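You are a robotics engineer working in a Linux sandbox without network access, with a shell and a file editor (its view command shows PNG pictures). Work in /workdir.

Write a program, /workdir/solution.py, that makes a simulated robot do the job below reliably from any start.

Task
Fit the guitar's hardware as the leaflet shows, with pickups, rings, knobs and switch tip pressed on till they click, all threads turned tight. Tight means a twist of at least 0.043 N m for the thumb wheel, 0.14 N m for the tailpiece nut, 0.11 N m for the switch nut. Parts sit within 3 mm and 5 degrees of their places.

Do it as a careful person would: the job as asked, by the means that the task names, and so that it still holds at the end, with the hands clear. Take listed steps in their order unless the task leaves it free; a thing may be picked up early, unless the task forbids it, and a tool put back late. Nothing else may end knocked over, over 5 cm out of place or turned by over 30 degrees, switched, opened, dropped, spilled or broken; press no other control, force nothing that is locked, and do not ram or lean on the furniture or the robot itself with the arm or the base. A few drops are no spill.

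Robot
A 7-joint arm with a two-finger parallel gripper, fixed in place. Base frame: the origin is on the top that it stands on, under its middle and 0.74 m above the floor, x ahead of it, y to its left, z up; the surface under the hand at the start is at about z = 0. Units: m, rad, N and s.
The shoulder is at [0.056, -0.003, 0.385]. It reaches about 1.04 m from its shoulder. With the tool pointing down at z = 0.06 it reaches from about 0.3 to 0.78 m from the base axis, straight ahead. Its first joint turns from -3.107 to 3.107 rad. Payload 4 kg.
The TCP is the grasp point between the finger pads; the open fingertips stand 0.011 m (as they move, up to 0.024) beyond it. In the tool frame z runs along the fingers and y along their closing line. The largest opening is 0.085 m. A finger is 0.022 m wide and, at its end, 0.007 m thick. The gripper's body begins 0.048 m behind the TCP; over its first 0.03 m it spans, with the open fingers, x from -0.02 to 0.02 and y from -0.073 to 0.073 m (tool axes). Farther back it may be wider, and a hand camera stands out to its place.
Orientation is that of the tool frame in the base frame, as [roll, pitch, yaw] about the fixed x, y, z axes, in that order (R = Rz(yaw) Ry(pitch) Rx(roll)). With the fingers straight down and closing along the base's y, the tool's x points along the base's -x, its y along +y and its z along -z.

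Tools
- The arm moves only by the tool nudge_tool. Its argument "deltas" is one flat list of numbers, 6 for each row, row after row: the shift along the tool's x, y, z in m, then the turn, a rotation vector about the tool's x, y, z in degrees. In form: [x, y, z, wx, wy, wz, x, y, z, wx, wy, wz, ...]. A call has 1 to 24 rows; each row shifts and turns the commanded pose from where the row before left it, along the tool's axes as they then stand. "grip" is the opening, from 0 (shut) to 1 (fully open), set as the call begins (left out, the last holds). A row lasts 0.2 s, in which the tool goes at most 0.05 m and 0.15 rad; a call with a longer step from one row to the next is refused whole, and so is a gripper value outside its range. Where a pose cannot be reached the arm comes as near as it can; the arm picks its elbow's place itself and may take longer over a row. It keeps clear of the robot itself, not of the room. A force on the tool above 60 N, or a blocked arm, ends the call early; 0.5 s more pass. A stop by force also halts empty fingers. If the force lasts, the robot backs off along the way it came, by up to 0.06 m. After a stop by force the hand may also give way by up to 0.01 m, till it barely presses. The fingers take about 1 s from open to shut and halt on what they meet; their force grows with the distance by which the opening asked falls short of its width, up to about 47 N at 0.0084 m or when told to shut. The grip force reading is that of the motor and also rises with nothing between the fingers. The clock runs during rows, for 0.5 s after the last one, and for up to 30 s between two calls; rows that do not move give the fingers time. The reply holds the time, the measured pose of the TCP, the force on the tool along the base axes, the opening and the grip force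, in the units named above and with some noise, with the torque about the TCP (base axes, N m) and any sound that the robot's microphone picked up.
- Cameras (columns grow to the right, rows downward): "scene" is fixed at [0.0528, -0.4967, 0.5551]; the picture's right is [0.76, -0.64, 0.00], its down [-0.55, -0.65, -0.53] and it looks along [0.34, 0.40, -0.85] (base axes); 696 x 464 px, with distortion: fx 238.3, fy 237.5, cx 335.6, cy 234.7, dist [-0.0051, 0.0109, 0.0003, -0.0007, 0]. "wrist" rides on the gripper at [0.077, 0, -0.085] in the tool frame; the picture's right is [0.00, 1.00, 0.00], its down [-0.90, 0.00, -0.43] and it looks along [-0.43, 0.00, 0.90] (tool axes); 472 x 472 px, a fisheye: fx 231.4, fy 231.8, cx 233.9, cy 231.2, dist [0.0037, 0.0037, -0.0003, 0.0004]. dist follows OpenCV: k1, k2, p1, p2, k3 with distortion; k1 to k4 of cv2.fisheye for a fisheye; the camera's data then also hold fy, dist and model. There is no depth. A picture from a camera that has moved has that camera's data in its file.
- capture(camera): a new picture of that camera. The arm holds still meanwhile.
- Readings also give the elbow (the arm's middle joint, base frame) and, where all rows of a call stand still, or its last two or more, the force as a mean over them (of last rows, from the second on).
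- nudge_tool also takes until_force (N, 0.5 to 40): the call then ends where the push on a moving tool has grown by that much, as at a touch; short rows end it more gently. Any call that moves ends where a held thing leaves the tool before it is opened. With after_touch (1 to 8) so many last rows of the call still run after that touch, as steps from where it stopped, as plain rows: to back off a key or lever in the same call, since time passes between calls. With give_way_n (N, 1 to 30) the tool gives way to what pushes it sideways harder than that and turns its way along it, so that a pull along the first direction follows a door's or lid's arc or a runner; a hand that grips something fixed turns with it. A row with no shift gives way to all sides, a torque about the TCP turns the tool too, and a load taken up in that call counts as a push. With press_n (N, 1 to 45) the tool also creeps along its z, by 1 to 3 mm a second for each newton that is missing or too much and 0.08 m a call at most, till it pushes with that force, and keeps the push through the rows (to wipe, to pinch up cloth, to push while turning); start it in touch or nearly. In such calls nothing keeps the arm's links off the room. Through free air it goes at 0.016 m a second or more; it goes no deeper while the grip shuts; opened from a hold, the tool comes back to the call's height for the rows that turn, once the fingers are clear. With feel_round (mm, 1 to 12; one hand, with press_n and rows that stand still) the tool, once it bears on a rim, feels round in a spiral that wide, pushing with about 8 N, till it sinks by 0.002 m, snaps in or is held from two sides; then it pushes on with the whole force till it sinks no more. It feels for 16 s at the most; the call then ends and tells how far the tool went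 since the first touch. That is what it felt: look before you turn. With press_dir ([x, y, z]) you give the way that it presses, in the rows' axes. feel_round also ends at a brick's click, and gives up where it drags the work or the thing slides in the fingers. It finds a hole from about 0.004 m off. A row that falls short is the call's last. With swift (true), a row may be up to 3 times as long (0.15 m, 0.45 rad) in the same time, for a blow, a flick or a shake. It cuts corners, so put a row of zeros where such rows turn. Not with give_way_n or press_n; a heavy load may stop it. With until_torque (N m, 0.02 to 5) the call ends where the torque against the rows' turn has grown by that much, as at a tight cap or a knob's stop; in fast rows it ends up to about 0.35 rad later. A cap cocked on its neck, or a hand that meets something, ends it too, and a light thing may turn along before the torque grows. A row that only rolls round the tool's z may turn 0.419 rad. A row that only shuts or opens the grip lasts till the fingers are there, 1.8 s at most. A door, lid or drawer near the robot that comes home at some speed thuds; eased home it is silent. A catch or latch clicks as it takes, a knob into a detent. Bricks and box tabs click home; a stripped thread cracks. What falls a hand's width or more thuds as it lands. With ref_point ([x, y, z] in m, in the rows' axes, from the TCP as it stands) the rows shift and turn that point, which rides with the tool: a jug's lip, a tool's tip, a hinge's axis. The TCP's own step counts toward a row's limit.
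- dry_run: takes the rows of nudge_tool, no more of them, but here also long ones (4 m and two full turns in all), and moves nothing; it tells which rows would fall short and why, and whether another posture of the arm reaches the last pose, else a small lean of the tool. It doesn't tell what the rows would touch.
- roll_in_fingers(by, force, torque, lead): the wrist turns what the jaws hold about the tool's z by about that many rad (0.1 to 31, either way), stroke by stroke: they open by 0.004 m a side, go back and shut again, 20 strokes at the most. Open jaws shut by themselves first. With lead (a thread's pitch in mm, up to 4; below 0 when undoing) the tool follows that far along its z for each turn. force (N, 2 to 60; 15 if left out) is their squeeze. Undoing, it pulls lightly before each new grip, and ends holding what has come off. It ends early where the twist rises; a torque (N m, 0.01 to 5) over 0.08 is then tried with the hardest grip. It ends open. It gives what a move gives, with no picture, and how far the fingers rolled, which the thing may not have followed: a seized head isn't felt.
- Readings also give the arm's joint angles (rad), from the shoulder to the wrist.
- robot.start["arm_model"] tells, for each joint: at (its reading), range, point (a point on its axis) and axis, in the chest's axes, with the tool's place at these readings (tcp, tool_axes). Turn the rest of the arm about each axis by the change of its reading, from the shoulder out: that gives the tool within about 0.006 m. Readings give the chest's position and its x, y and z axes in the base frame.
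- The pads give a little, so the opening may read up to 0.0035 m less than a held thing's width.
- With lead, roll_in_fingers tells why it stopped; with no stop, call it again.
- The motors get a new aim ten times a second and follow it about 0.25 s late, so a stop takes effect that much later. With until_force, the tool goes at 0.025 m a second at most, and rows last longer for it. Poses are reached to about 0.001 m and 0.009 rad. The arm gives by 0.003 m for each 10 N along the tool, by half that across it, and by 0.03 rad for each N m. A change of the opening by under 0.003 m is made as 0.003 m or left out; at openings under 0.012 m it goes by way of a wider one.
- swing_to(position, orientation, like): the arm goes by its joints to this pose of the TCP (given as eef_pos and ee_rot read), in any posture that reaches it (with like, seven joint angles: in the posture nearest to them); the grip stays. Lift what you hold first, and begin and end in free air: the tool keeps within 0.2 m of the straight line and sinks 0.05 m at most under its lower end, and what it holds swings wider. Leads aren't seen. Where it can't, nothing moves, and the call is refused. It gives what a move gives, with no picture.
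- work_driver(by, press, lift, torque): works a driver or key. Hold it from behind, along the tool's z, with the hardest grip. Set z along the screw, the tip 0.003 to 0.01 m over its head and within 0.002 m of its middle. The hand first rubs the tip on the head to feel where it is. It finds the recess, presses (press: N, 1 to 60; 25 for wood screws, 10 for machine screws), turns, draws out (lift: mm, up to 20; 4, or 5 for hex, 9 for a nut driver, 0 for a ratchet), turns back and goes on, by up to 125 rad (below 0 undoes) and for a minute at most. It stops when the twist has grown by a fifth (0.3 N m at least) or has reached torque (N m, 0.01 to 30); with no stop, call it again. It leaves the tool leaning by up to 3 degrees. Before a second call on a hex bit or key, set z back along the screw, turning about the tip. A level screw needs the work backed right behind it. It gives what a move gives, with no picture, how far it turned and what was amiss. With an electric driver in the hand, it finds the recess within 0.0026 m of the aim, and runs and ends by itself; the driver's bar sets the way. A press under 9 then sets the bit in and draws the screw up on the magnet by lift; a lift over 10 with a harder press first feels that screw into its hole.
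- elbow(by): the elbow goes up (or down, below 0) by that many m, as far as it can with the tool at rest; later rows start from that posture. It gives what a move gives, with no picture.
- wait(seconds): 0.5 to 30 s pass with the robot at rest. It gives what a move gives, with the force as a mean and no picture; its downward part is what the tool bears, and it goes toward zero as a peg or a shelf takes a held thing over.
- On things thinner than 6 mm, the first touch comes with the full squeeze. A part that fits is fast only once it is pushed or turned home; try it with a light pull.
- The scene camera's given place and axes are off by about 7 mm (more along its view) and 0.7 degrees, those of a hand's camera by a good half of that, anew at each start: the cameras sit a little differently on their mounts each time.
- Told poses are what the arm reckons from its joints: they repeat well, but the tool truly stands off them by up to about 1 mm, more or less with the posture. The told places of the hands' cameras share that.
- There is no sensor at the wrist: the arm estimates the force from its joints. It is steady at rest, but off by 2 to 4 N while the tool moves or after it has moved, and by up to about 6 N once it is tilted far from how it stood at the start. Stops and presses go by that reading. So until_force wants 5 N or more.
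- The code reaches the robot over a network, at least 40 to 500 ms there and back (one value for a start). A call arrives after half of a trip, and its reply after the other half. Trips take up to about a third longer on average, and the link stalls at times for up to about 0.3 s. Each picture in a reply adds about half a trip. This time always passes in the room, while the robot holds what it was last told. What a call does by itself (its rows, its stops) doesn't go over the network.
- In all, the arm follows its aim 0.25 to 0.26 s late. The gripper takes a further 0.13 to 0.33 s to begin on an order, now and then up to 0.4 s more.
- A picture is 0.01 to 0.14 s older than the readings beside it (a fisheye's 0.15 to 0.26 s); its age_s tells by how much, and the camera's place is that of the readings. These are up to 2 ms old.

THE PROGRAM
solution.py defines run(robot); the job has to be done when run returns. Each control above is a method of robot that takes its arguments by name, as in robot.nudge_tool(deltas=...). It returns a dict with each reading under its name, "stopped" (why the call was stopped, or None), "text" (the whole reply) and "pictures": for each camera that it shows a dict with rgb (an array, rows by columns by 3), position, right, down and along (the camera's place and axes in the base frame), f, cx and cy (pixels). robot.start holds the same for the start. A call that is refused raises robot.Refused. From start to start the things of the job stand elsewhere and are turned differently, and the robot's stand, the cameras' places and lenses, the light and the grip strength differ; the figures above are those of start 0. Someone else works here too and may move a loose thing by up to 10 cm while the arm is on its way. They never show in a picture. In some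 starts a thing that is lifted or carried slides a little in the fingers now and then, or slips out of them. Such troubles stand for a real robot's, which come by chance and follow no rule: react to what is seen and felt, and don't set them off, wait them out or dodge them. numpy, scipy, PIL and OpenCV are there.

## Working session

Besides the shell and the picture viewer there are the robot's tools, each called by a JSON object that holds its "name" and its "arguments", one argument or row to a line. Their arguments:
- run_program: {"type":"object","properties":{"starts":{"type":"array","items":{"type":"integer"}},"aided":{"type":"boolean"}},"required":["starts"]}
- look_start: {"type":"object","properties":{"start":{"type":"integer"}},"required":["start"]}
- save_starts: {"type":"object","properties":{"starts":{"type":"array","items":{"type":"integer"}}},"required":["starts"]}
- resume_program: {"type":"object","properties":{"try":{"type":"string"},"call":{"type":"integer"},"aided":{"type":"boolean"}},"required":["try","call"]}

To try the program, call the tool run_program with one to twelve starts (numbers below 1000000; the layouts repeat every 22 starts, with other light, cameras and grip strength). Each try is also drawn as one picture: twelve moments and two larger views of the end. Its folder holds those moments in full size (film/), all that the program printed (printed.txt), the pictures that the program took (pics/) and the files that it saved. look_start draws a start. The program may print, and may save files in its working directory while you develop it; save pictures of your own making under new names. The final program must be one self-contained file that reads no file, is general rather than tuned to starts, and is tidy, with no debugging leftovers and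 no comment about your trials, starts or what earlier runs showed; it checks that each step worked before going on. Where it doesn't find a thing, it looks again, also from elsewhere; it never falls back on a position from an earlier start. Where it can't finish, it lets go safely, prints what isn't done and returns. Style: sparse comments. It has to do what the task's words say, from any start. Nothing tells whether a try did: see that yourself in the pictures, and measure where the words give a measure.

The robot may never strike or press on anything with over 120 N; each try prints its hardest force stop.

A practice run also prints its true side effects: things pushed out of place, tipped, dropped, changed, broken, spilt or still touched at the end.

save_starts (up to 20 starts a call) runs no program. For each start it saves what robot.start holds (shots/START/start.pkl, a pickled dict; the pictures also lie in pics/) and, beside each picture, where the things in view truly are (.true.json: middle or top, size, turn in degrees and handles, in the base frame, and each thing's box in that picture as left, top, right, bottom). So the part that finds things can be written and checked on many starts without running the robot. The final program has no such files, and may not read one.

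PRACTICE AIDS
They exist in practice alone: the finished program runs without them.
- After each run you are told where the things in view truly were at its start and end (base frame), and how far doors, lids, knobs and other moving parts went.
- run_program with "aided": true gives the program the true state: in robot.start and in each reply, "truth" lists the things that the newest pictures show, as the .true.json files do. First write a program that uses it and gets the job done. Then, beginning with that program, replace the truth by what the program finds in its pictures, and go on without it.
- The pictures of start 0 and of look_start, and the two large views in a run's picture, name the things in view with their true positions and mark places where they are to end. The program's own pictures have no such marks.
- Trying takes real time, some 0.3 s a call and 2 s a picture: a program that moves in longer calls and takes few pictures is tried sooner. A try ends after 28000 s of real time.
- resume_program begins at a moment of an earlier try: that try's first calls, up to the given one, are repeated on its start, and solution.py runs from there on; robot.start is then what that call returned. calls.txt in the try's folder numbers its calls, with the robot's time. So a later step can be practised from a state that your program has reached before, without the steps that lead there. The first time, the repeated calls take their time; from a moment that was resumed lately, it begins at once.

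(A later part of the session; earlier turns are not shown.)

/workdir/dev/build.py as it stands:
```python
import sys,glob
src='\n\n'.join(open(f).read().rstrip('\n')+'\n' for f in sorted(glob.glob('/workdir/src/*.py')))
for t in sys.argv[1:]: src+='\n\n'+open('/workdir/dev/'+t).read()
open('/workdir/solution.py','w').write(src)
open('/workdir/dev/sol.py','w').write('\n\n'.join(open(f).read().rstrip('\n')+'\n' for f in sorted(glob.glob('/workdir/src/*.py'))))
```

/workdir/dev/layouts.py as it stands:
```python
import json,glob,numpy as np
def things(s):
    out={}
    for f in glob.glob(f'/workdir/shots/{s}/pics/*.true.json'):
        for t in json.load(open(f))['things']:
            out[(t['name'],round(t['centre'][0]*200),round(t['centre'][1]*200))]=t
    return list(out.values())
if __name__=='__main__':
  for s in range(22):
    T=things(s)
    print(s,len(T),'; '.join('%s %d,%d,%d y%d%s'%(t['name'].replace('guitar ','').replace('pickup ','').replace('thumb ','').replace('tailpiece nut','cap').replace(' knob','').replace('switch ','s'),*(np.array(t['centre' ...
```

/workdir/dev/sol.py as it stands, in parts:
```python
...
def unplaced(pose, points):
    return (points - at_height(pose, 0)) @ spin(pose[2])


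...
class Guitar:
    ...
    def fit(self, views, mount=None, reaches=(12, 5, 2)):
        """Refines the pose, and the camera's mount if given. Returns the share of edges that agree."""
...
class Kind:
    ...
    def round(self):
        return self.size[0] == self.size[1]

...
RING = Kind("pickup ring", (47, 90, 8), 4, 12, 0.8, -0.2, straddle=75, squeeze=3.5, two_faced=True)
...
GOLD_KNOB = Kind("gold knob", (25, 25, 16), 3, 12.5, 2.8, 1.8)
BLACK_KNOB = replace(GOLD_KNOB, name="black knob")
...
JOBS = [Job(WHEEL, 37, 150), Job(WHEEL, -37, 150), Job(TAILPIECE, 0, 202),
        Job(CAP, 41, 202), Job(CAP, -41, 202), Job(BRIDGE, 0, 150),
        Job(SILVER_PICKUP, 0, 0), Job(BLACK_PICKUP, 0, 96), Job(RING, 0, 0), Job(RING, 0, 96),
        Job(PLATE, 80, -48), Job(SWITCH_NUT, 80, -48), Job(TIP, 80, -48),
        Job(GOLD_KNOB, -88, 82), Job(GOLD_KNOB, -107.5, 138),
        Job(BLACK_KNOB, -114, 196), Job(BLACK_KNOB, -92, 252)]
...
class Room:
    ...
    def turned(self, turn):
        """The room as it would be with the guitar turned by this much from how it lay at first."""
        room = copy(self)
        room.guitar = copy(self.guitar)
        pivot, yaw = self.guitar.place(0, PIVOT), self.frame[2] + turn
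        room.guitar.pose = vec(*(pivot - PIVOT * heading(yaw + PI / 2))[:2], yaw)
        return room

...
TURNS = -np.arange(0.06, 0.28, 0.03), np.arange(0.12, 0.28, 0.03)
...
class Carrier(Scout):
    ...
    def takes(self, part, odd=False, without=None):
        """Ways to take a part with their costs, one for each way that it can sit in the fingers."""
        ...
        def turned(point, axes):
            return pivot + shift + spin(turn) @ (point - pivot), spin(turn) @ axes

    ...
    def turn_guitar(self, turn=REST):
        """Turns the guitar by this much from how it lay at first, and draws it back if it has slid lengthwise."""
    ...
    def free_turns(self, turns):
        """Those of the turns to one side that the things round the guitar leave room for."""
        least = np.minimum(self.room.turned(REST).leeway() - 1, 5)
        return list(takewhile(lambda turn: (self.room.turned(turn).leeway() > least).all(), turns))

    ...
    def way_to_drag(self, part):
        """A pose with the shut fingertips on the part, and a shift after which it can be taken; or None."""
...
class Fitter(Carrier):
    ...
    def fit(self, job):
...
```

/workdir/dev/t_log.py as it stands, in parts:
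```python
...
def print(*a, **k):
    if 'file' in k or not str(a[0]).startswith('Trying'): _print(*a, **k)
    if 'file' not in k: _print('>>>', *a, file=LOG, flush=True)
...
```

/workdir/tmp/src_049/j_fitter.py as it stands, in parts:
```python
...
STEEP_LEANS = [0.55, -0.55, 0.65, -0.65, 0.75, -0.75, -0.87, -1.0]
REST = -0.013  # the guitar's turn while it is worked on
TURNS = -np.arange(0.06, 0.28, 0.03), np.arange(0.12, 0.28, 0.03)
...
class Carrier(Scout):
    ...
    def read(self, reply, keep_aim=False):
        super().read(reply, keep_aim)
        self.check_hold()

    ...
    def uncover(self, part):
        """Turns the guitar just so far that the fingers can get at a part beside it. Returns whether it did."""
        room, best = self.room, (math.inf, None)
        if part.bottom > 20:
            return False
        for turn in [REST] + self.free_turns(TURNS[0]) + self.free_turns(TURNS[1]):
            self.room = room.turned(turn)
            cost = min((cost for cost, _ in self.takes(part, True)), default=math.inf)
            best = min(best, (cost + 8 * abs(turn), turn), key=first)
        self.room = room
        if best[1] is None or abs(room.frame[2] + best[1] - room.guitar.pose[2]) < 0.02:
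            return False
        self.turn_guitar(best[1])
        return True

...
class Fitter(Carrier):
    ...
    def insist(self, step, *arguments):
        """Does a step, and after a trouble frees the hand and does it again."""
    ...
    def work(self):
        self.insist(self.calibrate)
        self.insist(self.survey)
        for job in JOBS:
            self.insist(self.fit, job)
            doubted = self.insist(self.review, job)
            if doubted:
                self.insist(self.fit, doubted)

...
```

{"name": "run_program", "arguments": {
  "starts": [111,112,114,115,118,119,105,52,2,3],
  "aided": true
}}

```text
start 111: the program ran to its end; ended at 3211 s after 1308 calls; force stops 1, the hardest at 191 N; side effects: none; picture: runs/050_start111/film.png
truly, at the start (base frame, m): guitar bridge middle [0.505, -0.174, 0.006], turned -14.0 degrees; guitar tailpiece middle [0.472, -0.357, 0.006], turned -1.0 degrees; switch plate middle [0.168, -0.235, 0.018], turned 90.0 degrees; guitar pickup middle [0.164, 0.43, 0.013], turned -82.0 degrees; pickup ring middle [0.403, -0.17, 0.004], turned -2.0 degrees; guitar pickup middle [0.4, 0.493, 0.013], turned 107.0 degrees; pickup ring middle [0.398, -0.342, 0.004], turned 6.0 degrees; thumb wheel middle [0.168, -0.135, 0.019], turned -90.0 degrees; tailpiece nut middle [0.106, -0.218, 0.007], turned -175.0 degrees; thumb wheel middle [0.168, -0.186, 0.019], turned -87.0 degrees; tailpiece nut middle [0.03, -0.324, 0.007], turned -10.0 degrees; volume knob middle [0.233, -0.135, 0.008], turned -90.0 degrees; volume knob middle [0.103, -0.448, 0.008], turned -146.0 degrees; tone knob middle [0.327, -0.202, 0.008], turned -92.0 degrees; tone knob middle [0.231, -0.212, 0.008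], turned -82.0 degrees; switch nut middle [0.168, -0.284, 0.02], turned -102.0 degrees
truly, at the end (base frame, m): guitar bridge middle [0.505, -0.174, 0.006], turned -14.0 degrees; guitar tailpiece middle [0.472, -0.357, 0.006], turned -1.0 degrees; switch plate middle [0.168, -0.235, 0.018], turned 90.0 degrees; guitar pickup middle [0.164, 0.43, 0.013], turned -82.0 degrees; pickup ring middle [0.403, -0.17, 0.004], turned -2.0 degrees; guitar pickup middle [0.4, 0.493, 0.013], turned 107.0 degrees; pickup ring middle [0.398, -0.342, 0.004], turned 6.0 degrees; thumb wheel middle [0.338, 0.183, 0.051], turned -131.0 degrees; tailpiece nut middle [0.106, -0.218, 0.007], turned -175.0 degrees; thumb wheel middle [0.264, 0.184, 0.051], turned -123.0 degrees; tailpiece nut middle [0.03, -0.324, 0.007], turned -10.0 degrees; volume knob middle [0.233, -0.135, 0.008], turned -90.0 degrees; volume knob middle [0.103, -0.448, 0.008], turned -146.0 degrees; tone knob middle [0.327, -0.202, 0.008], turned -92.0 degrees; tone knob middle [0.231, -0.212, 0.008], turned -82.0 degrees; switch nut middle [0.168, -0.284, 0.02], turned -102.0 degrees
EVENT strokes stroke 2 job 1 stopped in row 12: the fo [-3.24 -5.26  0.29] -> [ 9.3 38.5  3.5]
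yaw0 -0.31 [-3.3 12.  -0.5] -1.36 -2.28 -1.27 -1.09 -0.93 -0.62 -2.4 -1.24 -2.12 -1.17 -0.47 -1.98 -0.93 -2.25 0.29 1.05 -0.61 0.07 0.33 0.43 -0.71 0.5 -0.52

start 112: the program ran to its end; ended at 2915 s after 1358 calls; force stops 1, the hardest at 193 N; side effects: none; picture: runs/050_start112/film.png
truly, at the start (base frame, m): guitar bridge middle [0.496, -0.175, 0.006], turned -21.0 degrees; guitar tailpiece middle [0.487, -0.432, 0.006], turned 172.0 degrees; switch plate middle [0.168, -0.335, 0.018], turned 90.0 degrees; guitar pickup middle [0.075, 0.407, 0.013], turned -34.0 degrees; pickup ring middle [0.403, -0.27, 0.004], turned -2.0 degrees; guitar pickup middle [0.458, 0.356, 0.013], turned -156.0 degrees; pickup ring middle [0.318, -0.29, 0.004], turned 9.0 degrees; thumb wheel middle [0.168, -0.235, 0.019], turned -90.0 degrees; tailpiece nut middle [0.047, -0.465, 0.007], turned 57.0 degrees; thumb wheel middle [0.157, -0.27, 0.011], turned -84.0 degrees; tailpiece nut middle [-0.043, -0.418, 0.007], turned -20.0 degrees; volume knob middle [0.233, -0.235, 0.008], turned -90.0 degrees; volume knob middle [0.245, -0.333, 0.008], turned -123.0 degrees; tone knob middle [0.016, -0.291, 0.008], turned -21.0 degrees; tone knob middle [0.253, -0.398, 0.008], turned -84.0 degrees; switch nut middle [0.168, -0.385, 0.02], turned -90.0 degrees
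truly, at the end (base frame, m): guitar bridge middle [0.496, -0.175, 0.006], turned -21.0 degrees; guitar tailpiece middle [0.487, -0.432, 0.006], turned 172.0 degrees; switch plate middle [0.168, -0.335, 0.018], turned 90.0 degrees; guitar pickup middle [0.075, 0.407, 0.013], turned -34.0 degrees; pickup ring middle [0.403, -0.27, 0.004], turned -2.0 degrees; guitar pickup middle [0.458, 0.356, 0.013], turned -156.0 degrees; pickup ring middle [0.318, -0.29, 0.004], turned 9.0 degrees; thumb wheel middle [0.325, 0.094, 0.052], turned -85.0 degrees; thumb wheel middle [0.251, 0.094, 0.052], turned -79.0 degrees; volume knob middle [0.233, -0.235, 0.008], turned -90.0 degrees; volume knob middle [0.245, -0.333, 0.008], turned -123.0 degrees; tone knob middle [0.253, -0.398, 0.008], turned -84.0 degrees; switch nut middle [0.168, -0.385, 0.02], turned -90.0 degrees; electric guitar middle [0.286, -0.205, 0.037], turned -90.0 degrees; guitar plan middle [0.618, 0.139, 0.133], turned -89.0 degrees
EVENT strokes stroke 3 job 1 stopped in row 14: the fo [-0.66 -4.8   0.22] -> [17.  42.3  0.9]
EVENT strokes stroke 2 job 0 stopped in row 1: the hel [12.48 13.62  0.42] -> [-26.2  93.  -16.1]
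yaw0 -0.10 [-14.8  22.8  -0. ] -0.87 -2.35 -1.2 -2.22 -2.16 -0.61 -2.12 -1.99 -1.98 -1.13 -0.93 -1.77 -1.52 -1.15 -0.02 0.11 0.22 0.23 0.42 0.14 -0.33 -0.11 -0.01

start 114: the program ran to its end; ended at 2935 s after 1315 calls; force stops 0; side effects: none; picture: runs/050_start114/film.png
truly, at the start (base frame, m): guitar bridge middle [0.494, -0.168, 0.006], turned 2.0 degrees; guitar tailpiece middle [0.499, -0.386, 0.006], turned 14.0 degrees; switch plate middle [0.168, -0.285, 0.018], turned 90.0 degrees; guitar pickup middle [0.289, 0.41, 0.013], turned 94.0 degrees; pickup ring middle [0.403, -0.22, 0.004], turned -2.0 degrees; guitar pickup middle [0.063, 0.319, 0.013], turned -46.0 degrees; pickup ring middle [0.422, -0.357, 0.004], turned 12.0 degrees; thumb wheel middle [0.168, -0.185, 0.019], turned -90.0 degrees; tailpiece nut middle [0.043, -0.363, 0.007], turned -81.0 degrees; thumb wheel middle [0.156, -0.233, 0.015], turned -90.0 degrees; tailpiece nut middle [0.231, -0.348, 0.007], turned -124.0 degrees; volume knob middle [0.233, -0.185, 0.008], turned -90.0 degrees; volume knob middle [0.064, -0.406, 0.008], turned -157.0 degrees; tone knob middle [0.243, -0.292, 0.008], turned -82.0 degrees; tone knob middle [0.499, -0.283, 0.008], turned 163.0 degrees; switch nut middle [0.168, -0.335, 0.02], turned -90.0 degrees
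truly, at the end (base frame, m): guitar bridge middle [0.494, -0.168, 0.006], turned 2.0 degrees; guitar tailpiece middle [0.499, -0.386, 0.006], turned 14.0 degrees; switch plate middle [0.168, -0.285, 0.018], turned 90.0 degrees; guitar pickup middle [0.289, 0.41, 0.013], turned 94.0 degrees; pickup ring middle [0.403, -0.22, 0.004], turned -2.0 degrees; guitar pickup middle [0.063, 0.319, 0.013], turned -46.0 degrees; pickup ring middle [0.422, -0.357, 0.004], turned 12.0 degrees; thumb wheel middle [0.338, 0.116, 0.051], turned -52.0 degrees; tailpiece nut middle [0.043, -0.363, 0.007], turned -81.0 degrees; thumb wheel middle [0.264, 0.115, 0.051], turned -165.0 degrees; tailpiece nut middle [0.231, -0.348, 0.007], turned -124.0 degrees; volume knob middle [0.233, -0.185, 0.008], turned -90.0 degrees; volume knob middle [0.064, -0.406, 0.008], turned -157.0 degrees; tone knob middle [0.499, -0.283, 0.008], turned 163.0 degrees; switch nut middle [0.168, -0.335, 0.02], turned -90.0 degrees; switch tip middle [0.106, -0.433, 0.006], turned 50.0 degrees
yaw0 -0.30 [-1.6 -5.7  0.2] -2.13 -1.32 -1.23 -2.23 -2.15 -1.98 -0.91 -1.94 -1.86 -1.33 -1.21 -1.19 -1.2 -2.43 -0.22 0.14 -0.37 -0.04 -0.46 0.07 0.18 0.28 0.23

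start 115: the program ran to its end; ended at 2589 s after 1232 calls; force stops 0; side effects: none; picture: runs/050_start115/film.png
truly, at the start (base frame, m): guitar bridge middle [0.502, -0.355, 0.006], turned 21.0 degrees; guitar tailpiece middle [0.49, -0.676, 0.006], turned 14.0 degrees; switch plate middle [0.168, -0.535, 0.018], turned 90.0 degrees; guitar pickup middle [0.357, 0.129, 0.013], turned 98.0 degrees; pickup ring middle [0.403, -0.47, 0.004], turned -2.0 degrees; guitar pickup middle [0.154, 0.129, 0.013], turned 47.0 degrees; pickup ring middle [0.499, -0.484, 0.004], turned -3.0 degrees; thumb wheel middle [0.168, -0.435, 0.019], turned -90.0 degrees; tailpiece nut middle [0.048, -0.652, 0.007], turned -83.0 degrees; thumb wheel middle [0.168, -0.485, 0.019], turned -90.0 degrees; tailpiece nut middle [0.008, -0.602, 0.007], turned -156.0 degrees; volume knob middle [0.233, -0.435, 0.008], turned -90.0 degrees; volume knob middle [0.088, -0.733, 0.008], turned -64.0 degrees; tone knob middle [0.247, -0.505, 0.008], turned -52.0 degrees; tone knob middle [0.003, -0.514, 0.008], turned -178.0 degrees; switch nut middle [0.168, -0.585, 0.02], turned -90.0 degrees
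truly, at the end (base frame, m): guitar bridge middle [0.502, -0.355, 0.006], turned 21.0 degrees; guitar tailpiece middle [0.49, -0.676, 0.006], turned 14.0 degrees; switch plate middle [0.168, -0.535, 0.018], turned 90.0 degrees; guitar pickup middle [0.357, 0.129, 0.013], turned 98.0 degrees; pickup ring middle [0.403, -0.47, 0.004], turned -2.0 degrees; guitar pickup middle [0.154, 0.129, 0.013], turned 47.0 degrees; pickup ring middle [0.499, -0.484, 0.004], turned -3.0 degrees; thumb wheel middle [0.336, -0.132, 0.051], turned -160.0 degrees; tailpiece nut middle [0.048, -0.652, 0.007], turned -83.0 degrees; thumb wheel middle [0.262, -0.132, 0.051], turned -167.0 degrees; tailpiece nut middle [0.008, -0.602, 0.007], turned -156.0 degrees; volume knob middle [0.233, -0.435, 0.008], turned -90.0 degrees; volume knob middle [0.088, -0.733, 0.008], turned -64.0 degrees; tone knob middle [0.247, -0.505, 0.008], turned -52.0 degrees; tone knob middle [0.003, -0.514, 0.008], turned -178.0 degrees; switch nut middle [0.168, -0.585, 0.02], turned -90.0 degrees
yaw0 0.01 [-4.4 -2.7  0. ] -1.05 -0.98 -1.41 -1.36 -1.01 -2.19 -2.15 -1.78 -1.0 -1.01 -2.1 -0.67 -1.29 -0.83 -0.58 -0.49 -0.26 -0.19 -0.17 -0.17 -0.01 -0.01 0.04

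start 118: the program ran to its end; ended at 3466 s after 1497 calls; force stops 2, the hardest at 240 N; side effects: none; picture: runs/050_start118/film.png
truly, at the start (base frame, m): guitar bridge middle [0.468, -0.38, 0.006], turned 1.0 degrees; guitar tailpiece middle [0.509, -0.322, 0.006], turned 175.0 degrees; switch plate middle [0.168, -0.435, 0.018], turned 90.0 degrees; guitar pickup middle [0.178, 0.333, 0.013], turned 27.0 degrees; pickup ring middle [0.403, -0.37, 0.004], turned -2.0 degrees; guitar pickup middle [0.363, 0.309, 0.013], turned 11.0 degrees; pickup ring middle [-0.001, -0.525, 0.004], turned -81.0 degrees; thumb wheel middle [0.168, -0.335, 0.019], turned -90.0 degrees; tailpiece nut middle [0.095, -0.448, 0.007], turned -25.0 degrees; thumb wheel middle [0.181, -0.37, 0.011], turned -90.0 degrees; tailpiece nut middle [0.002, -0.467, 0.007], turned -25.0 degrees; volume knob middle [0.233, -0.335, 0.008], turned -90.0 degrees; volume knob middle [0.295, -0.453, 0.008], turned -77.0 degrees; tone knob middle [0.226, -0.427, 0.008], turned -92.0 degrees; tone knob middle [0.298, -0.565, 0.008], turned -84.0 degrees; switch nut middle [0.168, -0.485, 0.02], turned -90.0 degrees
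truly, at the end (base frame, m): guitar bridge middle [0.468, -0.38, 0.006], turned 1.0 degrees; guitar tailpiece middle [0.509, -0.322, 0.006], turned 175.0 degrees; switch plate middle [0.168, -0.435, 0.018], turned 90.0 degrees; guitar pickup middle [0.178, 0.333, 0.013], turned 27.0 degrees; pickup ring middle [0.403, -0.37, 0.004], turned -2.0 degrees; guitar pickup middle [0.363, 0.309, 0.013], turned 11.0 degrees; pickup ring middle [-0.001, -0.525, 0.004], turned -81.0 degrees; thumb wheel middle [0.305, -0.015, 0.052], turned -79.0 degrees; tailpiece nut middle [0.095, -0.448, 0.007], turned -25.0 degrees; thumb wheel middle [0.231, -0.013, 0.052], turned -37.0 degrees; tailpiece nut middle [0.002, -0.467, 0.007], turned -25.0 degrees; volume knob middle [0.295, -0.453, 0.008], turned -77.0 degrees; tone knob middle [0.229, -0.503, 0.008], turned -95.0 degrees; tone knob middle [0.298, -0.565, 0.008], turned -84.0 degrees; switch nut middle [0.168, -0.485, 0.02], turned -90.0 degrees; switch tip middle [0.493, -0.459, 0.006], turned -125.0 degrees
EVENT strokes stroke 2 job 1 stopped in row 2: the for [ 0.17 -1.95  0.22] -> [ 4.2 66.7  0.9]
EVENT strokes stroke 0 job 0 stopped in row 1: the for [ 7.67 18.68  0.98] -> [-48.3 135.1 -17.1]
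EVENT strokes the thumb wheel is out of reach [-34.96  14.99   0.32] -> [-35.   15.1   0.2]
EVENT strokes the thumb wheel is out of reach [-33.86  15.45   0.46] -> [-33.8  15.4   0.4]
EVENT strokes the thumb wheel is out of reach [-34.42  14.57   0.36] -> [-34.4  14.9   0.3]
EVENT strokes the thumb wheel is out of reach [-34.11  14.88   0.43] -> [-34.1  15.    0.3]
EVENT strokes the thumb wheel is out of reach [-33.4   14.85   0.63] -> [-33.3  15.2   0.5]
EVENT strokes the thumb wheel is out of reach [-32.96  14.84   0.64] -> [-33.   14.8   0.6]
yaw0 0.12 [-38.2  15.   -1.2] -0.68 -0.7 -0.31 -0.61 -0.72 -1.09 -0.44 -0.33 -1.73 -1.8 -0.4 -1.74 -0.34 -0.41 0.06 0.22 0.98 0.32 0.46 0.36 0.43 0.63 0.64

start 119: the program ran to its end; ended at 2832 s after 1304 calls; force stops 1, the hardest at 181 N; side effects: none; picture: runs/050_start119/film.png
truly, at the start (base frame, m): guitar bridge middle [0.513, -0.086, 0.006], turned -1.0 degrees; guitar tailpiece middle [0.49, -0.424, 0.006], turned -18.0 degrees; switch plate middle [0.168, -0.335, 0.018], turned 90.0 degrees; guitar pickup middle [0.163, 0.302, 0.013], turned -59.0 degrees; pickup ring middle [0.403, -0.27, 0.004], turned -2.0 degrees; guitar pickup middle [0.267, 0.341, 0.013], turned 45.0 degrees; pickup ring middle [0.326, -0.436, 0.004], turned -29.0 degrees; thumb wheel middle [0.168, -0.235, 0.019], turned -90.0 degrees; tailpiece nut middle [0.101, -0.532, 0.007], turned -11.0 degrees; thumb wheel middle [0.168, -0.285, 0.019], turned -90.0 degrees; tailpiece nut middle [0.044, -0.473, 0.007], turned 91.0 degrees; volume knob middle [0.233, -0.235, 0.008], turned -90.0 degrees; volume knob middle [0.24, -0.33, 0.008], turned -54.0 degrees; tone knob middle [0.101, -0.307, 0.008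], turned 66.0 degrees; switch nut middle [0.168, -0.385, 0.02], turned -90.0 degrees; switch tip middle [0.506, -0.203, 0.006], turned -62.0 degrees
truly, at the end (base frame, m): guitar bridge middle [0.513, -0.086, 0.006], turned -1.0 degrees; guitar tailpiece middle [0.49, -0.424, 0.006], turned -18.0 degrees; switch plate middle [0.168, -0.335, 0.018], turned 90.0 degrees; guitar pickup middle [0.163, 0.302, 0.013], turned -59.0 degrees; pickup ring middle [0.403, -0.27, 0.004], turned -2.0 degrees; guitar pickup middle [0.267, 0.341, 0.013], turned 45.0 degrees; pickup ring middle [0.326, -0.436, 0.004], turned -29.0 degrees; thumb wheel middle [0.345, 0.083, 0.051], turned -119.0 degrees; tailpiece nut middle [0.101, -0.532, 0.007], turned -11.0 degrees; thumb wheel middle [0.271, 0.083, 0.051], turned 165.0 degrees; tailpiece nut middle [0.044, -0.473, 0.007], turned 91.0 degrees; volume knob middle [0.233, -0.235, 0.008], turned -90.0 degrees; volume knob middle [0.24, -0.33, 0.008], turned -54.0 degrees; tone knob middle [0.101, -0.307, 0.008], turned 66.0 degrees; switch nut middle [0.168, -0.385, 0.02], turned -90.0 degrees; switch tip middle [0.506, -0.203, 0.006], turned -62.0 degrees
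EVENT strokes stroke 2 job 1 stopped in row 11: the fo [-2.89 -4.85  0.13] -> [ 4.  26.5  3.2]
yaw0 -0.00 [ 4.4 11.9 -0.1] -0.8 -1.89 -0.87 -1.53 -0.89 -2.13 -0.69 -0.48 -0.44 -1.87 -0.83 -1.7 -1.31 -1.97 0.04 -0.26 -0.11 0.28 -0.3 -0.06 0.13 0.34 -0.13

start 105: the program ran to its end; ended at 2774 s after 1307 calls; force stops 1, the hardest at 115 N; side effects: none; picture: runs/050_start105/film.png
truly, at the start (base frame, m): guitar bridge middle [0.489, -0.209, 0.006], turned 19.0 degrees; guitar tailpiece middle [0.482, -0.349, 0.006], turned -2.0 degrees; switch plate middle [0.168, -0.235, 0.018], turned 90.0 degrees; guitar pickup middle [0.034, 0.323, 0.013], turned 16.0 degrees; pickup ring middle [0.403, -0.17, 0.004], turned -2.0 degrees; guitar pickup middle [0.161, 0.432, 0.013], turned 58.0 degrees; pickup ring middle [0.37, -0.327, 0.004], turned 11.0 degrees; thumb wheel middle [0.173, -0.15, 0.011], turned -86.0 degrees; tailpiece nut middle [0.11, -0.22, 0.007], turned -19.0 degrees; thumb wheel middle [0.168, -0.185, 0.019], turned -90.0 degrees; tailpiece nut middle [0.113, -0.345, 0.007], turned 170.0 degrees; volume knob middle [0.233, -0.135, 0.008], turned -90.0 degrees; volume knob middle [0.086, -0.454, 0.008], turned -57.0 degrees; tone knob middle [0.325, -0.181, 0.008], turned -75.0 degrees; tone knob middle [0.065, -0.321, 0.008], turned -64.0 degrees; switch nut middle [0.168, -0.285, 0.02], turned -90.0 degrees
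truly, at the end (base frame, m): guitar bridge middle [0.489, -0.209, 0.006], turned 19.0 degrees; guitar tailpiece middle [0.482, -0.349, 0.006], turned -2.0 degrees; switch plate middle [0.168, -0.235, 0.018], turned 90.0 degrees; guitar pickup middle [0.034, 0.323, 0.013], turned 16.0 degrees; pickup ring middle [0.403, -0.17, 0.004], turned -2.0 degrees; guitar pickup middle [0.161, 0.432, 0.013], turned 58.0 degrees; pickup ring middle [0.37, -0.327, 0.004], turned 11.0 degrees; thumb wheel middle [0.309, 0.184, 0.051], turned 173.0 degrees; tailpiece nut middle [0.11, -0.22, 0.007], turned -19.0 degrees; thumb wheel middle [0.235, 0.185, 0.051], turned -59.0 degrees; tailpiece nut middle [0.113, -0.345, 0.007], turned 170.0 degrees; volume knob middle [0.233, -0.135, 0.008], turned -90.0 degrees; volume knob middle [0.085, -0.451, 0.008], turned -58.0 degrees; tone knob middle [0.325, -0.181, 0.008], turned -75.0 degrees; tone knob middle [0.065, -0.321, 0.008], turned -64.0 degrees; switch nut middle [0.168, -0.285, 0.02], turned -90.0 degrees
EVENT strokes stroke 2 job 0 stopped in row 14: the fo [-3.54 -5.37  0.31] -> [-42.4  51.4 -18.6]
yaw0 -0.09 [-32.3  13.6  -0.5] -1.45 -1.35 -2.06 -1.51 -0.62 -1.91 -0.31 -2.45 -1.53 -2.21 -1.57 -0.75 -1.9 -0.9 -0.07 0.34 -0.49 0.28 0.31 0.59 -0.09 0.34 -0.46

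start 52: the program ran to its end; ended at 3013 s after 1420 calls; force stops 0; side effects: none; picture: runs/050_start52/film.png
truly, at the start (base frame, m): guitar bridge middle [0.468, -0.38, 0.006], turned 1.0 degrees; guitar tailpiece middle [0.509, -0.322, 0.006], turned 175.0 degrees; switch plate middle [0.168, -0.435, 0.018], turned 90.0 degrees; guitar pickup middle [0.178, 0.333, 0.013], turned 27.0 degrees; pickup ring middle [0.403, -0.37, 0.004], turned -2.0 degrees; guitar pickup middle [0.363, 0.308, 0.013], turned 11.0 degrees; pickup ring middle [-0.001, -0.525, 0.004], turned -81.0 degrees; thumb wheel middle [0.168, -0.335, 0.019], turned -90.0 degrees; tailpiece nut middle [0.095, -0.448, 0.007], turned -25.0 degrees; thumb wheel middle [0.181, -0.37, 0.011], turned -90.0 degrees; tailpiece nut middle [0.002, -0.467, 0.007], turned -25.0 degrees; volume knob middle [0.233, -0.335, 0.008], turned -90.0 degrees; tone knob middle [0.226, -0.427, 0.008], turned -93.0 degrees; switch nut middle [0.168, -0.485, 0.02], turned -90.0 degrees; switch tip middle [0.493, -0.459, 0.006], turned -125.0 degrees; guitar leaflet middle [0.637, -0.42, 0.133], turned -90.0 degrees
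truly, at the end (base frame, m): guitar bridge middle [0.468, -0.38, 0.006], turned 1.0 degrees; guitar tailpiece middle [0.509, -0.322, 0.006], turned 175.0 degrees; switch plate middle [0.168, -0.435, 0.018], turned 90.0 degrees; guitar pickup middle [0.178, 0.333, 0.013], turned 27.0 degrees; pickup ring middle [0.403, -0.37, 0.004], turned -2.0 degrees; guitar pickup middle [0.363, 0.308, 0.013], turned 11.0 degrees; pickup ring middle [-0.001, -0.525, 0.004], turned -81.0 degrees; thumb wheel middle [0.318, -0.011, 0.051], turned 73.0 degrees; tailpiece nut middle [0.095, -0.448, 0.007], turned -25.0 degrees; thumb wheel middle [0.244, -0.011, 0.051], turned -48.0 degrees; tailpiece nut middle [0.002, -0.467, 0.007], turned -25.0 degrees; volume knob middle [0.256, -0.396, 0.008], turned -95.0 degrees; tone knob middle [0.226, -0.427, 0.008], turned -93.0 degrees; switch nut middle [0.168, -0.485, 0.02], turned -90.0 degrees; switch tip middle [0.493, -0.459, 0.006], turned -125.0 degrees; electric guitar middle [0.278, -0.31, 0.037], turned -90.0 degrees
EVENT turn slid [-7.13 -3.38 -2.18] -> [-13.5  10.2   1.7]
EVENT strokes stroke 1 job 0 None [-20.11   9.5    0.48] -> [-53.8 127.7  -5.9]
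EVENT strokes the thumb wheel is out of reach [-4.510e+01  2.215e+01 -2.000e-02] -> [-44.5  21.6   0. ]
EVENT strokes the thumb wheel is out of reach [-4.484e+01  2.204e+01 -4.000e-02] -> [-44.7  21.7  -0.1]
EVENT strokes the thumb wheel is out of reach [-44.56  21.5    0.05] -> [-44.3  21.3   0. ]
EVENT strokes the thumb wheel is out of reach [-45.6   21.18  -0.35] -> [-45.3  20.6  -0.2]
yaw0 -0.15 [-22.5  17.5  -0. ] -0.87 -0.87 -2.24 -1.51 -2.2 -0.83 -1.79 -1.73 -1.64 -0.77 -2.18 -1.74 -1.6 0.48 -0.02 -0.04 0.05 -0.35 -2.98 -0.29 -0.25 -0.03

start 2: the program ran to its end; ended at 3027 s after 1421 calls; force stops 2, the hardest at 253 N; side effects: none; picture: runs/050_start2/film.png
truly, at the start (base frame, m): guitar bridge middle [0.496, -0.175, 0.006], turned -21.0 degrees; guitar tailpiece middle [0.488, -0.431, 0.006], turned 172.0 degrees; switch plate middle [0.168, -0.335, 0.018], turned 90.0 degrees; guitar pickup middle [0.075, 0.407, 0.013], turned -34.0 degrees; pickup ring middle [0.403, -0.27, 0.004], turned -2.0 degrees; guitar pickup middle [0.458, 0.356, 0.013], turned -156.0 degrees; pickup ring middle [0.318, -0.29, 0.004], turned 9.0 degrees; thumb wheel middle [0.168, -0.235, 0.019], turned -90.0 degrees; tailpiece nut middle [0.047, -0.465, 0.007], turned 57.0 degrees; thumb wheel middle [0.157, -0.27, 0.011], turned -84.0 degrees; tailpiece nut middle [-0.043, -0.418, 0.007], turned -20.0 degrees; volume knob middle [0.233, -0.235, 0.008], turned -90.0 degrees; volume knob middle [0.245, -0.333, 0.008], turned -123.0 degrees; tone knob middle [0.016, -0.291, 0.008], turned -21.0 degrees; tone knob middle [0.253, -0.398, 0.008], turned -84.0 degrees; switch nut middle [0.168, -0.385, 0.02], turned -90.0 degrees
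truly, at the end (base frame, m): guitar bridge middle [0.496, -0.175, 0.006], turned -21.0 degrees; guitar tailpiece middle [0.488, -0.431, 0.006], turned 172.0 degrees; switch plate middle [0.168, -0.335, 0.018], turned 90.0 degrees; guitar pickup middle [0.075, 0.407, 0.013], turned -34.0 degrees; pickup ring middle [0.403, -0.27, 0.004], turned -2.0 degrees; guitar pickup middle [0.458, 0.356, 0.013], turned -156.0 degrees; pickup ring middle [0.318, -0.29, 0.004], turned 9.0 degrees; thumb wheel middle [0.314, 0.092, 0.051], turned -114.0 degrees; tailpiece nut middle [0.047, -0.465, 0.007], turned 57.0 degrees; thumb wheel middle [0.24, 0.092, 0.051], turned 12.0 degrees; volume knob middle [0.233, -0.235, 0.008], turned -90.0 degrees; volume knob middle [0.245, -0.333, 0.008], turned -123.0 degrees; tone knob middle [0.253, -0.398, 0.008], turned -84.0 degrees; switch nut middle [0.168, -0.385, 0.02], turned -90.0 degrees; electric guitar middle [0.275, -0.207, 0.037], turned -90.0 degrees; guitar plan middle [0.618, 0.139, 0.133], turned -89.0 degrees
EVENT strokes stroke 3 job 1 stopped in row 2: the for [ 0.28 -1.87  0.67] -> [-16.7  57.8   1.1]
EVENT strokes stroke 0 job 0 stopped in row 1: the for [-12.36  18.19   0.79] -> [-60.6 112.3 -17.5]
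EVENT strokes stroke 3 job 1 stopped in row 16: the he [-40.62  21.08   0.36] -> [-26.5  83.    3.1]
yaw0 0.34 [-25.7  20.9   0. ] -1.26 -0.34 -1.73 -0.72 -0.72 -0.72 -1.4 -1.44 -0.47 -0.91 -0.56 -1.33 -0.83 -0.47 0.37 0.67 0.79 0.36 0.75 0.2 0.62 0.24 0.04

start 3: the program ran to its end; ended at 3204 s after 1297 calls; force stops 4, the hardest at 265 N; side effects: wj guitar was pushed out of place; picture: runs/050_start3/film.png
truly, at the start (base frame, m): guitar bridge middle [0.492, -0.248, 0.006], turned -19.0 degrees; guitar tailpiece middle [0.496, -0.455, 0.006], turned 158.0 degrees; switch plate middle [0.168, -0.335, 0.018], turned 90.0 degrees; guitar pickup middle [0.041, 0.271, 0.013], turned -76.0 degrees; pickup ring middle [0.403, -0.27, 0.004], turned -2.0 degrees; guitar pickup middle [0.24, 0.359, 0.013], turned 57.0 degrees; pickup ring middle [0.32, -0.397, 0.004], turned -20.0 degrees; thumb wheel middle [0.172, -0.246, 0.016], turned -84.0 degrees; tailpiece nut middle [0.052, -0.398, 0.007], turned -161.0 degrees; thumb wheel middle [0.168, -0.285, 0.019], turned -90.0 degrees; tailpiece nut middle [0.088, -0.281, 0.007], turned 94.0 degrees; volume knob middle [0.023, -0.486, 0.008], turned 149.0 degrees; volume knob middle [0.231, -0.229, 0.008], turned -105.0 degrees; tone knob middle [0.512, -0.34, 0.008], turned -81.0 degrees; tone knob middle [0.162, -0.429, 0.008], turned -63.0 degrees; switch nut middle [0.168, -0.385, 0.02], turned -90.0 degrees
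truly, at the end (base frame, m): guitar bridge middle [0.492, -0.248, 0.006], turned -19.0 degrees; guitar tailpiece middle [0.496, -0.455, 0.006], turned 158.0 degrees; switch plate middle [0.168, -0.335, 0.018], turned 90.0 degrees; guitar pickup middle [0.041, 0.271, 0.013], turned -76.0 degrees; pickup ring middle [0.403, -0.27, 0.004], turned -2.0 degrees; guitar pickup middle [0.212, 0.491, 0.013], turned 167.0 degrees; pickup ring middle [0.32, -0.397, 0.004], turned -20.0 degrees; thumb wheel middle [0.308, 0.246, 0.052], turned -95.0 degrees; thumb wheel middle [0.239, 0.273, 0.051], turned -107.0 degrees; volume knob middle [0.231, -0.229, 0.008], turned -105.0 degrees; tone knob middle [0.512, -0.34, 0.008], turned -81.0 degrees; tone knob middle [0.162, -0.429, 0.008], turned -63.0 degrees; switch nut middle [0.168, -0.385, 0.02], turned -90.0 degrees
EVENT strokes stroke 2 job 0 stopped in row 1: the for [-2.48 -3.    0.22] -> [-40.1  89.6 -12. ]
EVENT strokes stroke 1 job 0 stopped in row 16: the fo [-18.82  17.99   0.19] -> [-62.8  92.7 -17.3]
EVENT strokes stroke 1 job 0 stopped in row 12: the fo [-48.56  18.1    0.14] -> [-79.1  53.4 -19.7]
EVENT strokes stroke 2 job 0 None [-32.21  10.84   0.7 ] -> [-83.5 197.7 -21.1]
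Trying again: the neck is out of reach
Trying again: the neck is out of reach
Trying again: the neck is out of reach
Trying again: the neck is out of reach
Trying again: the neck is out of reach
Trying again: the neck is out of reach
Trying again: the neck is out of reach
Trying again: the neck is out of reach
Trying again: the neck is out of reach
Trying again: the neck is out of reach
File "solution.py", line 2085, in run
    f.register = full; f.insist(f.turn_guitar, -0.02); f.register = quick
                       ~~~~~~~~^^^^^^^^^^^^^^^^^^^^^^
  File "solution.py", line 2015, in insist
    raise Impasse("a step failed every time")
<run_path>.Impasse: a step failed every time

yaw0 0.26 [-83.5 197.7 -21.1] -0.37 -0.99 -0.84 -1.42 -1.87 -1.39 -0.64 -1.02 -0.62 -0.69 -0.53 -1.98 -1.12 -1.38 0.33 0.22 0.19 0.14 0.7
```

```bash
cd /workdir
python - <<'E'
p='/workdir/src/j_fitter.py'; s=open(p).read()
s=s.replace("REST = -0.013  #","REST = -0.022  #")
s=s.replace("""        self.insist(self.survey)
        for job in JOBS:""","""        self.insist(self.survey)
        self.insist(self.turn_guitar)
        for job in JOBS:""")
open(p,'w').write(s)
E
python dev/build.py; sed -n 60,100p dev/reg_plan.py; (timeout 560 python dev/reg_plan.py 0 1 2 3 4 5 6 7 8 9 10 > tmp/rp_a.txt 2>&1 &  timeout 560 python dev/reg_plan.py 11 12 13 14 15 16 17 18 19 20 21 > tmp/rp_b.txt 2>&1; wait); cut -c1-300 tmp/rp_a.txt tmp/rp_b.txt
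```

```text
        s.touch(job,job.kind.catch); s.lift(20)
        if job.kind.thread:
            s.reach_nut(job,(1.05,0,-1.05),(0,.18,.27,.36)); s.lift(30)
            for yaw in (0,.5,-.4,.9,.25,-.8): s.reach_nut(job,(yaw,yaw-.5),(0,.04,.1,.18,.27,.36)); s.lift(30)
if __name__=='__main__':
  for n in map(int,sys.argv[1:]):
    t=time.time(); f=Fake(n); res=[]
    for job in JOBS:
        f.out=[]
        if any(p.kind is job.kind for p in f.room.loose):
            try: f.fit(job); f.turn_guitar()
            except Trouble as e: f.out.append('FAIL '+str(e)); f.held=f.load=f.placed=None; f.lift(60)
        if job not in f.room.fitted: f.room.fitted.append(job)
        if f.out: res.append(job.kind.name+': '+' '.join(f.out))
    print(n,'%.0fs'%(time.time()-t),' | '.join(res),flush=True)
0 46s thumb wheel: turn-2 | pickup ring: turn-13 | switch nut: down(0) | black knob: turn8 turn-2
1 36s thumb wheel: turn-2 | gold knob: pick(l37 sh0 w25) down(0) | black knob: turn-6
2 31s thumb wheel: turn-2 | pickup ring: turn-13
3 38s thumb wheel: down(0) turn-2 | silver pickup: pick(l15 sh0 w70) down(0) | pickup ring: turn-11
4 35s thumb wheel: turn-2 | thumb wheel: down(0) | gold knob: pick(l37 sh0 w25) down(0) | black knob: turn8 turn-2
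5 16s thumb wheel: turn-2 | black pickup: pick(l37 sh12 w38) down(0) | black knob: pick(l-10 sh12 w25) down(0)
6 34s thumb wheel: pick(l37 sh0 w19) down(0) turn-2 | pickup ring: turn13 turn-2 | switch tip: pick(l43 sh0 w12)
7 29s thumb wheel: turn-2 | thumb wheel: down(0) | pickup ring: turn11 turn-2
8 28s thumb wheel: turn-2 | gold knob: turn8 turn-2 | black knob: turn-8
9 30s thumb wheel: turn-2 | pickup ring: turn-9 | switch tip: down(0)
10 32s thumb wheel: turn-2 | pickup ring: turn-6 | switch tip: down(0) | black knob: turn8 turn-2
11 38s thumb wheel: turn-2 | pickup ring: turn-9 | switch tip: down(0)
12 38s thumb wheel: turn-2 | pickup ring: turn11 turn-2 | switch tip: down(90) pick(l-37 sh0 w12) | gold knob: pick(l37 sh0 w25) down(0)
13 28s thumb wheel: turn-2 | pickup ring: pick(l-37 sh0 w47) down(0) | black knob: pick(l10 sh12 w25) down(0)
14 31s thumb wheel: turn-2 | pickup ring: turn-13 | switch tip: down(0)
15 36s thumb wheel: turn-2 | pickup ring: turn-11 | black knob: pick(l32 sh0 w25) down(0)
16 40s thumb wheel: turn-2 | pickup ring: turn-11 | switch tip: pick(l37 sh0 w12) | gold knob: turn8 turn-2
17 23s thumb wheel: turn-2 | gold knob: pick(l37 sh0 w25) down(0)
18 36s thumb wheel: down(0) turn-2 | pickup ring: turn11 turn-2 | switch tip: down(90) pick(l43 sh0 w12) | gold knob: pick(l37 sh0 w25) down(0)
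19 30s thumb wheel: turn-2 | thumb wheel: down(0) | silver pickup: pick(l15 sh0 w70) down(0) | pickup ring: turn-13 | gold knob: turn-11
20 20s thumb wheel: down(0) turn-2 | silver pickup: pick(l15 sh0 w70) down(0) | black knob: turn-8
21 23s thumb wheel: turn-2 | bridge: down(0) | switch tip: down(0)
```

```bash
cd /workdir && cat > tmp/r70.py <<'E'
import sys; sys.path.insert(0,'/workdir/dev')
from reg_plan import *
class F(Fake):
    def uncover(s,part):
        room=s.room; row=[]
        for turn in [REST]+s.free_turns(TURNS[0])+s.free_turns(TURNS[1]):
            s.room=room.turned(turn); row.append('%.0f:%.1f'%(np.degrees(turn),min((c for c,_ in s.takes(part,True)),default=99)))
        s.room=room; print('  ',part.kind.name,unplaced(room.frame,part.centre).round(),' '.join(row),'drag',s.way_to_drag(part) is not None,flush=True)
        return super().uncover(part)
for n in map(int,sys.argv[1:]):
    f=F(n); f.turn_guitar(); print(n)
    for job in JOBS:
        if job.kind in (RING,GOLD_KNOB,BLACK_KNOB) and any(p.kind is job.kind for p in f.room.loose): f.fit(job); f.turn_guitar()
        else: f.room.loose=[p for p in f.room.loose if p.kind is not job.kind or job.kind in (RING,GOLD_KNOB,BLACK_KNOB)]
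        if job not in f.room.fitted: f.room.fitted.append(job)
E
(timeout 560 python tmp/r70.py 0 4 6 7 8 > tmp/rp_a.txt 2>&1 &  timeout 560 python tmp/r70.py 10 12 16 18 > tmp/rp_b.txt 2>&1; wait); cut -c1-300 tmp/rp_a.txt tmp/rp_b.txt; cat runs/047_start98/printed.txt
```

```text
0
   pickup ring [  17. -207.    4.] -1:99.0 -3:99.0 -5:99.0 -7:99.0 -9:99.0 -10:4.7 -12:1.1 -14:1.1 -15:1.1 7:99.0 9:99.0 10:10.2 12:6.1 14:3.7 15:1.7 drag False
   black knob [ -49. -316.    8.] -1:99.0 -3:99.0 -5:99.0 -7:99.0 -9:99.0 -10:4.4 -12:0.1 -14:0.0 -15:0.0 7:0.0 9:0.0 10:0.0 12:0.0 14:0.0 15:0.0 drag True
4
   black knob [ -60. -263.    8.] -1:4.9 -3:99.0 -5:99.0 -7:99.0 -9:99.0 -10:99.0 -12:99.0 -14:0.8 -15:0.5 7:0.5 9:0.5 10:0.5 12:0.5 14:0.5 15:0.5 drag True
6
   pickup ring [ -12. -252.    4.] -1:99.0 -3:99.0 -5:99.0 -7:99.0 -9:99.0 -10:99.0 -12:9.0 -14:2.3 -15:1.0 7:99.0 9:6.0 10:2.5 12:1.0 14:1.0 15:1.0 drag False
7
   pickup ring [ -31. -230.    4.] -1:99.0 -3:99.0 -5:99.0 -7:99.0 -9:99.0 -10:99.0 -12:99.0 -14:99.0 -15:99.0 7:3.1 9:1.7 10:0.6 12:0.6 14:0.6 15:0.6 drag False
8
   gold knob [  -8. -274.    8.] -1:99.0 -3:99.0 -5:99.0 -7:1.7 -9:0.1 -10:0.0 -12:0.0 -14:0.0 -15:0.0 7:0.2 9:0.1 10:0.0 12:0.0 14:0.0 15:0.0 drag False
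   black knob [  -5. -386.    8.] -1:99.0 -3:99.0 -5:1.6 -7:0.1 -9:0.0 -10:0.0 -12:0.0 -14:0.0 -15:0.0 7:0.1 9:0.0 10:0.0 12:0.0 14:0.0 15:0.0 drag False
10
   pickup ring [  54. -333.    4.] -1:99.0 -3:3.8 -5:0.0 -7:0.0 -9:0.0 -10:0.0 -12:0.0 -14:0.0 -15:0.0 7:99.0 9:99.0 10:99.0 12:99.0 14:99.0 15:3.5 drag True
   black knob [ -36. -270.    8.] -1:99.0 -3:99.0 -5:99.0 -7:99.0 -9:99.0 -10:1.4 -12:0.1 -14:0.0 -15:0.0 7:0.0 9:0.0 10:0.0 12:0.0 14:0.0 15:0.0 drag False
12
   pickup ring [ -14. -301.    4.] -1:99.0 -3:99.0 -5:99.0 -7:99.0 -9:99.0 -10:99.0 -12:2.8 -14:0.1 -15:0.1 7:5.8 9:2.1 10:0.1 12:0.1 14:0.1 15:0.1 drag False
16
   pickup ring [  19. -249.    4.] -1:99.0 -3:99.0 -5:99.0 -7:99.0 -9:6.7 -10:0.4 -12:0.3 -14:0.3 -15:0.3 7:99.0 9:99.0 10:99.0 drag True
   gold knob [ -51. -236.    8.] -1:99.0 -3:99.0 -5:99.0 -7:99.0 -9:99.0 -10:99.0 -12:99.0 -14:1.0 -15:0.9 7:0.5 9:0.5 10:0.5 12:0.5 14:0.5 15:0.5 drag True
18
   pickup ring [  -4. -376.    4.] -1:99.0 -3:99.0 -5:99.0 -7:99.0 -9:7.2 -10:0.1 -12:0.1 -14:0.1 -15:0.1 7:10.2 9:2.6 10:0.1 12:0.1 14:0.1 15:0.1 drag False
Trying again: the tailpiece nut left the fingers
Trying again: the tailpiece nut left the fingers
Trying again: the tailpiece nut is not on its place
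Trying again: the fingers missed the tailpiece nut
Stopped: no tailpiece nut could be taken
Not done: tailpiece nut, bridge, silver pickup, black pickup, pickup ring, pickup ring, switch plate, switch nut, switch tip, gold knob, gold knob, black knob, black knob
```

```bash
cd /workdir && python - <<'E'
p='/workdir/src/j_fitter.py'; s=open(p).read()
a="best = min(best, (cost + 8 * abs(turn), turn), key=first)"
assert a in s
s=s.replace(a,"best = min(best, (cost + 8 * abs(turn) + 3 * (turn > 0), turn), key=first)")
open(p,'w').write(s)
E
python dev/build.py; (timeout 560 python dev/reg_plan.py 0 4 6 7 8 > tmp/rp_a.txt 2>&1 &  timeout 560 python dev/reg_plan.py 10 12 16 18 > tmp/rp_b.txt 2>&1; wait); cut -c1-300 tmp/rp_a.txt tmp/rp_b.txt; grep -n "def leeway" -B22 -A14 src/f_room.py; awk 'length>120' solution.py; diff solution.py tmp/solution_049.py
```

```text
0 48s thumb wheel: turn-2 | pickup ring: turn-13 | switch nut: down(0) | black knob: turn-13
4 40s thumb wheel: turn-2 | thumb wheel: down(0) | gold knob: pick(l37 sh0 w25) down(0) | black knob: turn-16
6 38s thumb wheel: pick(l37 sh0 w19) down(0) turn-2 | pickup ring: turn-16 | switch tip: pick(l43 sh0 w12)
7 30s thumb wheel: turn-2 | thumb wheel: down(0) | pickup ring: turn11 turn-2
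8 28s thumb wheel: turn-2 | gold knob: turn-9 | black knob: turn-8
10 43s thumb wheel: turn-2 | pickup ring: turn-6 | switch tip: down(0) | black knob: turn-13
12 42s thumb wheel: turn-2 | pickup ring: turn-14 | switch tip: down(90) pick(l-43 sh0 w12)
16 43s thumb wheel: turn-2 | pickup ring: turn-11 | switch tip: pick(l37 sh0 w12) | gold knob: turn-14
18 37s thumb wheel: down(0) turn-2 | pickup ring: turn-11 | switch tip: pick(l32 sh0 w12) down(0)
155-        solids = self.mount + self.walls + self.stand_ups
156-        if self.guitar is not None:
157-            solids += self.shelves() + [part.solid() for part in self.loose if part is not without]
158-            solids += [cylinder(self.guitar.place(job.x, job.y), 6, TOP + job.kind.catch)
159-                       for job in JOBS if job.kind.round and job.kind is not PLATE]
160-        return np.array(solids)
161-
162-    def turned(self, turn):
163-        """The room as it would be with the guitar turned by this much from how it lay at first."""
164-        room = copy(self)
165-        room.guitar = copy(self.guitar)
166-        pivot, yaw = self.guitar.place(0, PIVOT), self.frame[2] + turn
167-        room.guitar.pose = vec(*(pivot - PIVOT * heading(yaw + PI / 2))[:2], yaw)
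168-        return room
169-
170-    def is_lookalike(self, part):
171-        """Whether what seems a part is rather a picture on the leaflet, a tuner or a piece of the guitar."""
172-        place, guitar = at_height(part.centre, 0)[None], np.array(self.neck() + self.body())
173-        level = (guitar[:, 6] + 2 < part.centre[2]) & (part.centre[2] < guitar[:, 7] - 2)
174-        decoys = self.stand_ups + self.neck()[-1:] * (part.kind in (CAP, SWITCH_NUT))
175-        return gaps(place, np.array(decoys)).min() < 3 or (gaps(place, guitar[level]) < -8).any()
176-
177:    def leeway(self):
178-        """The gaps between the guitar and each of the other things on the table."""
179-        things = [part for part in self.loose if part.score > 0.4 and part.bottom < 30] + [self.rail]
180-        others = np.array(self.mount[1:] + self.stand_ups + [thing.solid() for thing in things if thing])
181-        rim = [(x, y, 0) for x, y in OUTLINE] + list(product((-28, 28), range(-460, -80, 15), [29]))
182-        rim = placed(self.guitar.pose, vec(*rim, *product((-62, 0, 62), range(-600, -460, 15), [22])))
183-        return np.where(rim[:, 2:] < others[:, 7], gaps(rim, others), 99).min(0)
1528c1528
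< REST = -0.022  # the guitar's turn while it is worked on
---
> REST = -0.013  # the guitar's turn while it is worked on
1709c1709
<             best = min(best, (cost + 8 * abs(turn) + 3 * (turn > 0), turn), key=first)
---
>             best = min(best, (cost + 8 * abs(turn), turn), key=first)
2020d2019
<         self.insist(self.turn_guitar)
```

```bash
cd /workdir && python dev/build.py && tail -3 solution.py && cp solution.py tmp/solution_051.py && rm -rf tmp/src_051 && cp -r src tmp/src_051
```

```text
            print(f"Stopped: {trouble}")
    missing = [job.kind.name for job in JOBS if job not in fitter.room.fitted]
    print(f"Not done: {', '.join(missing)}" if missing else "All the hardware is fitted.")
```

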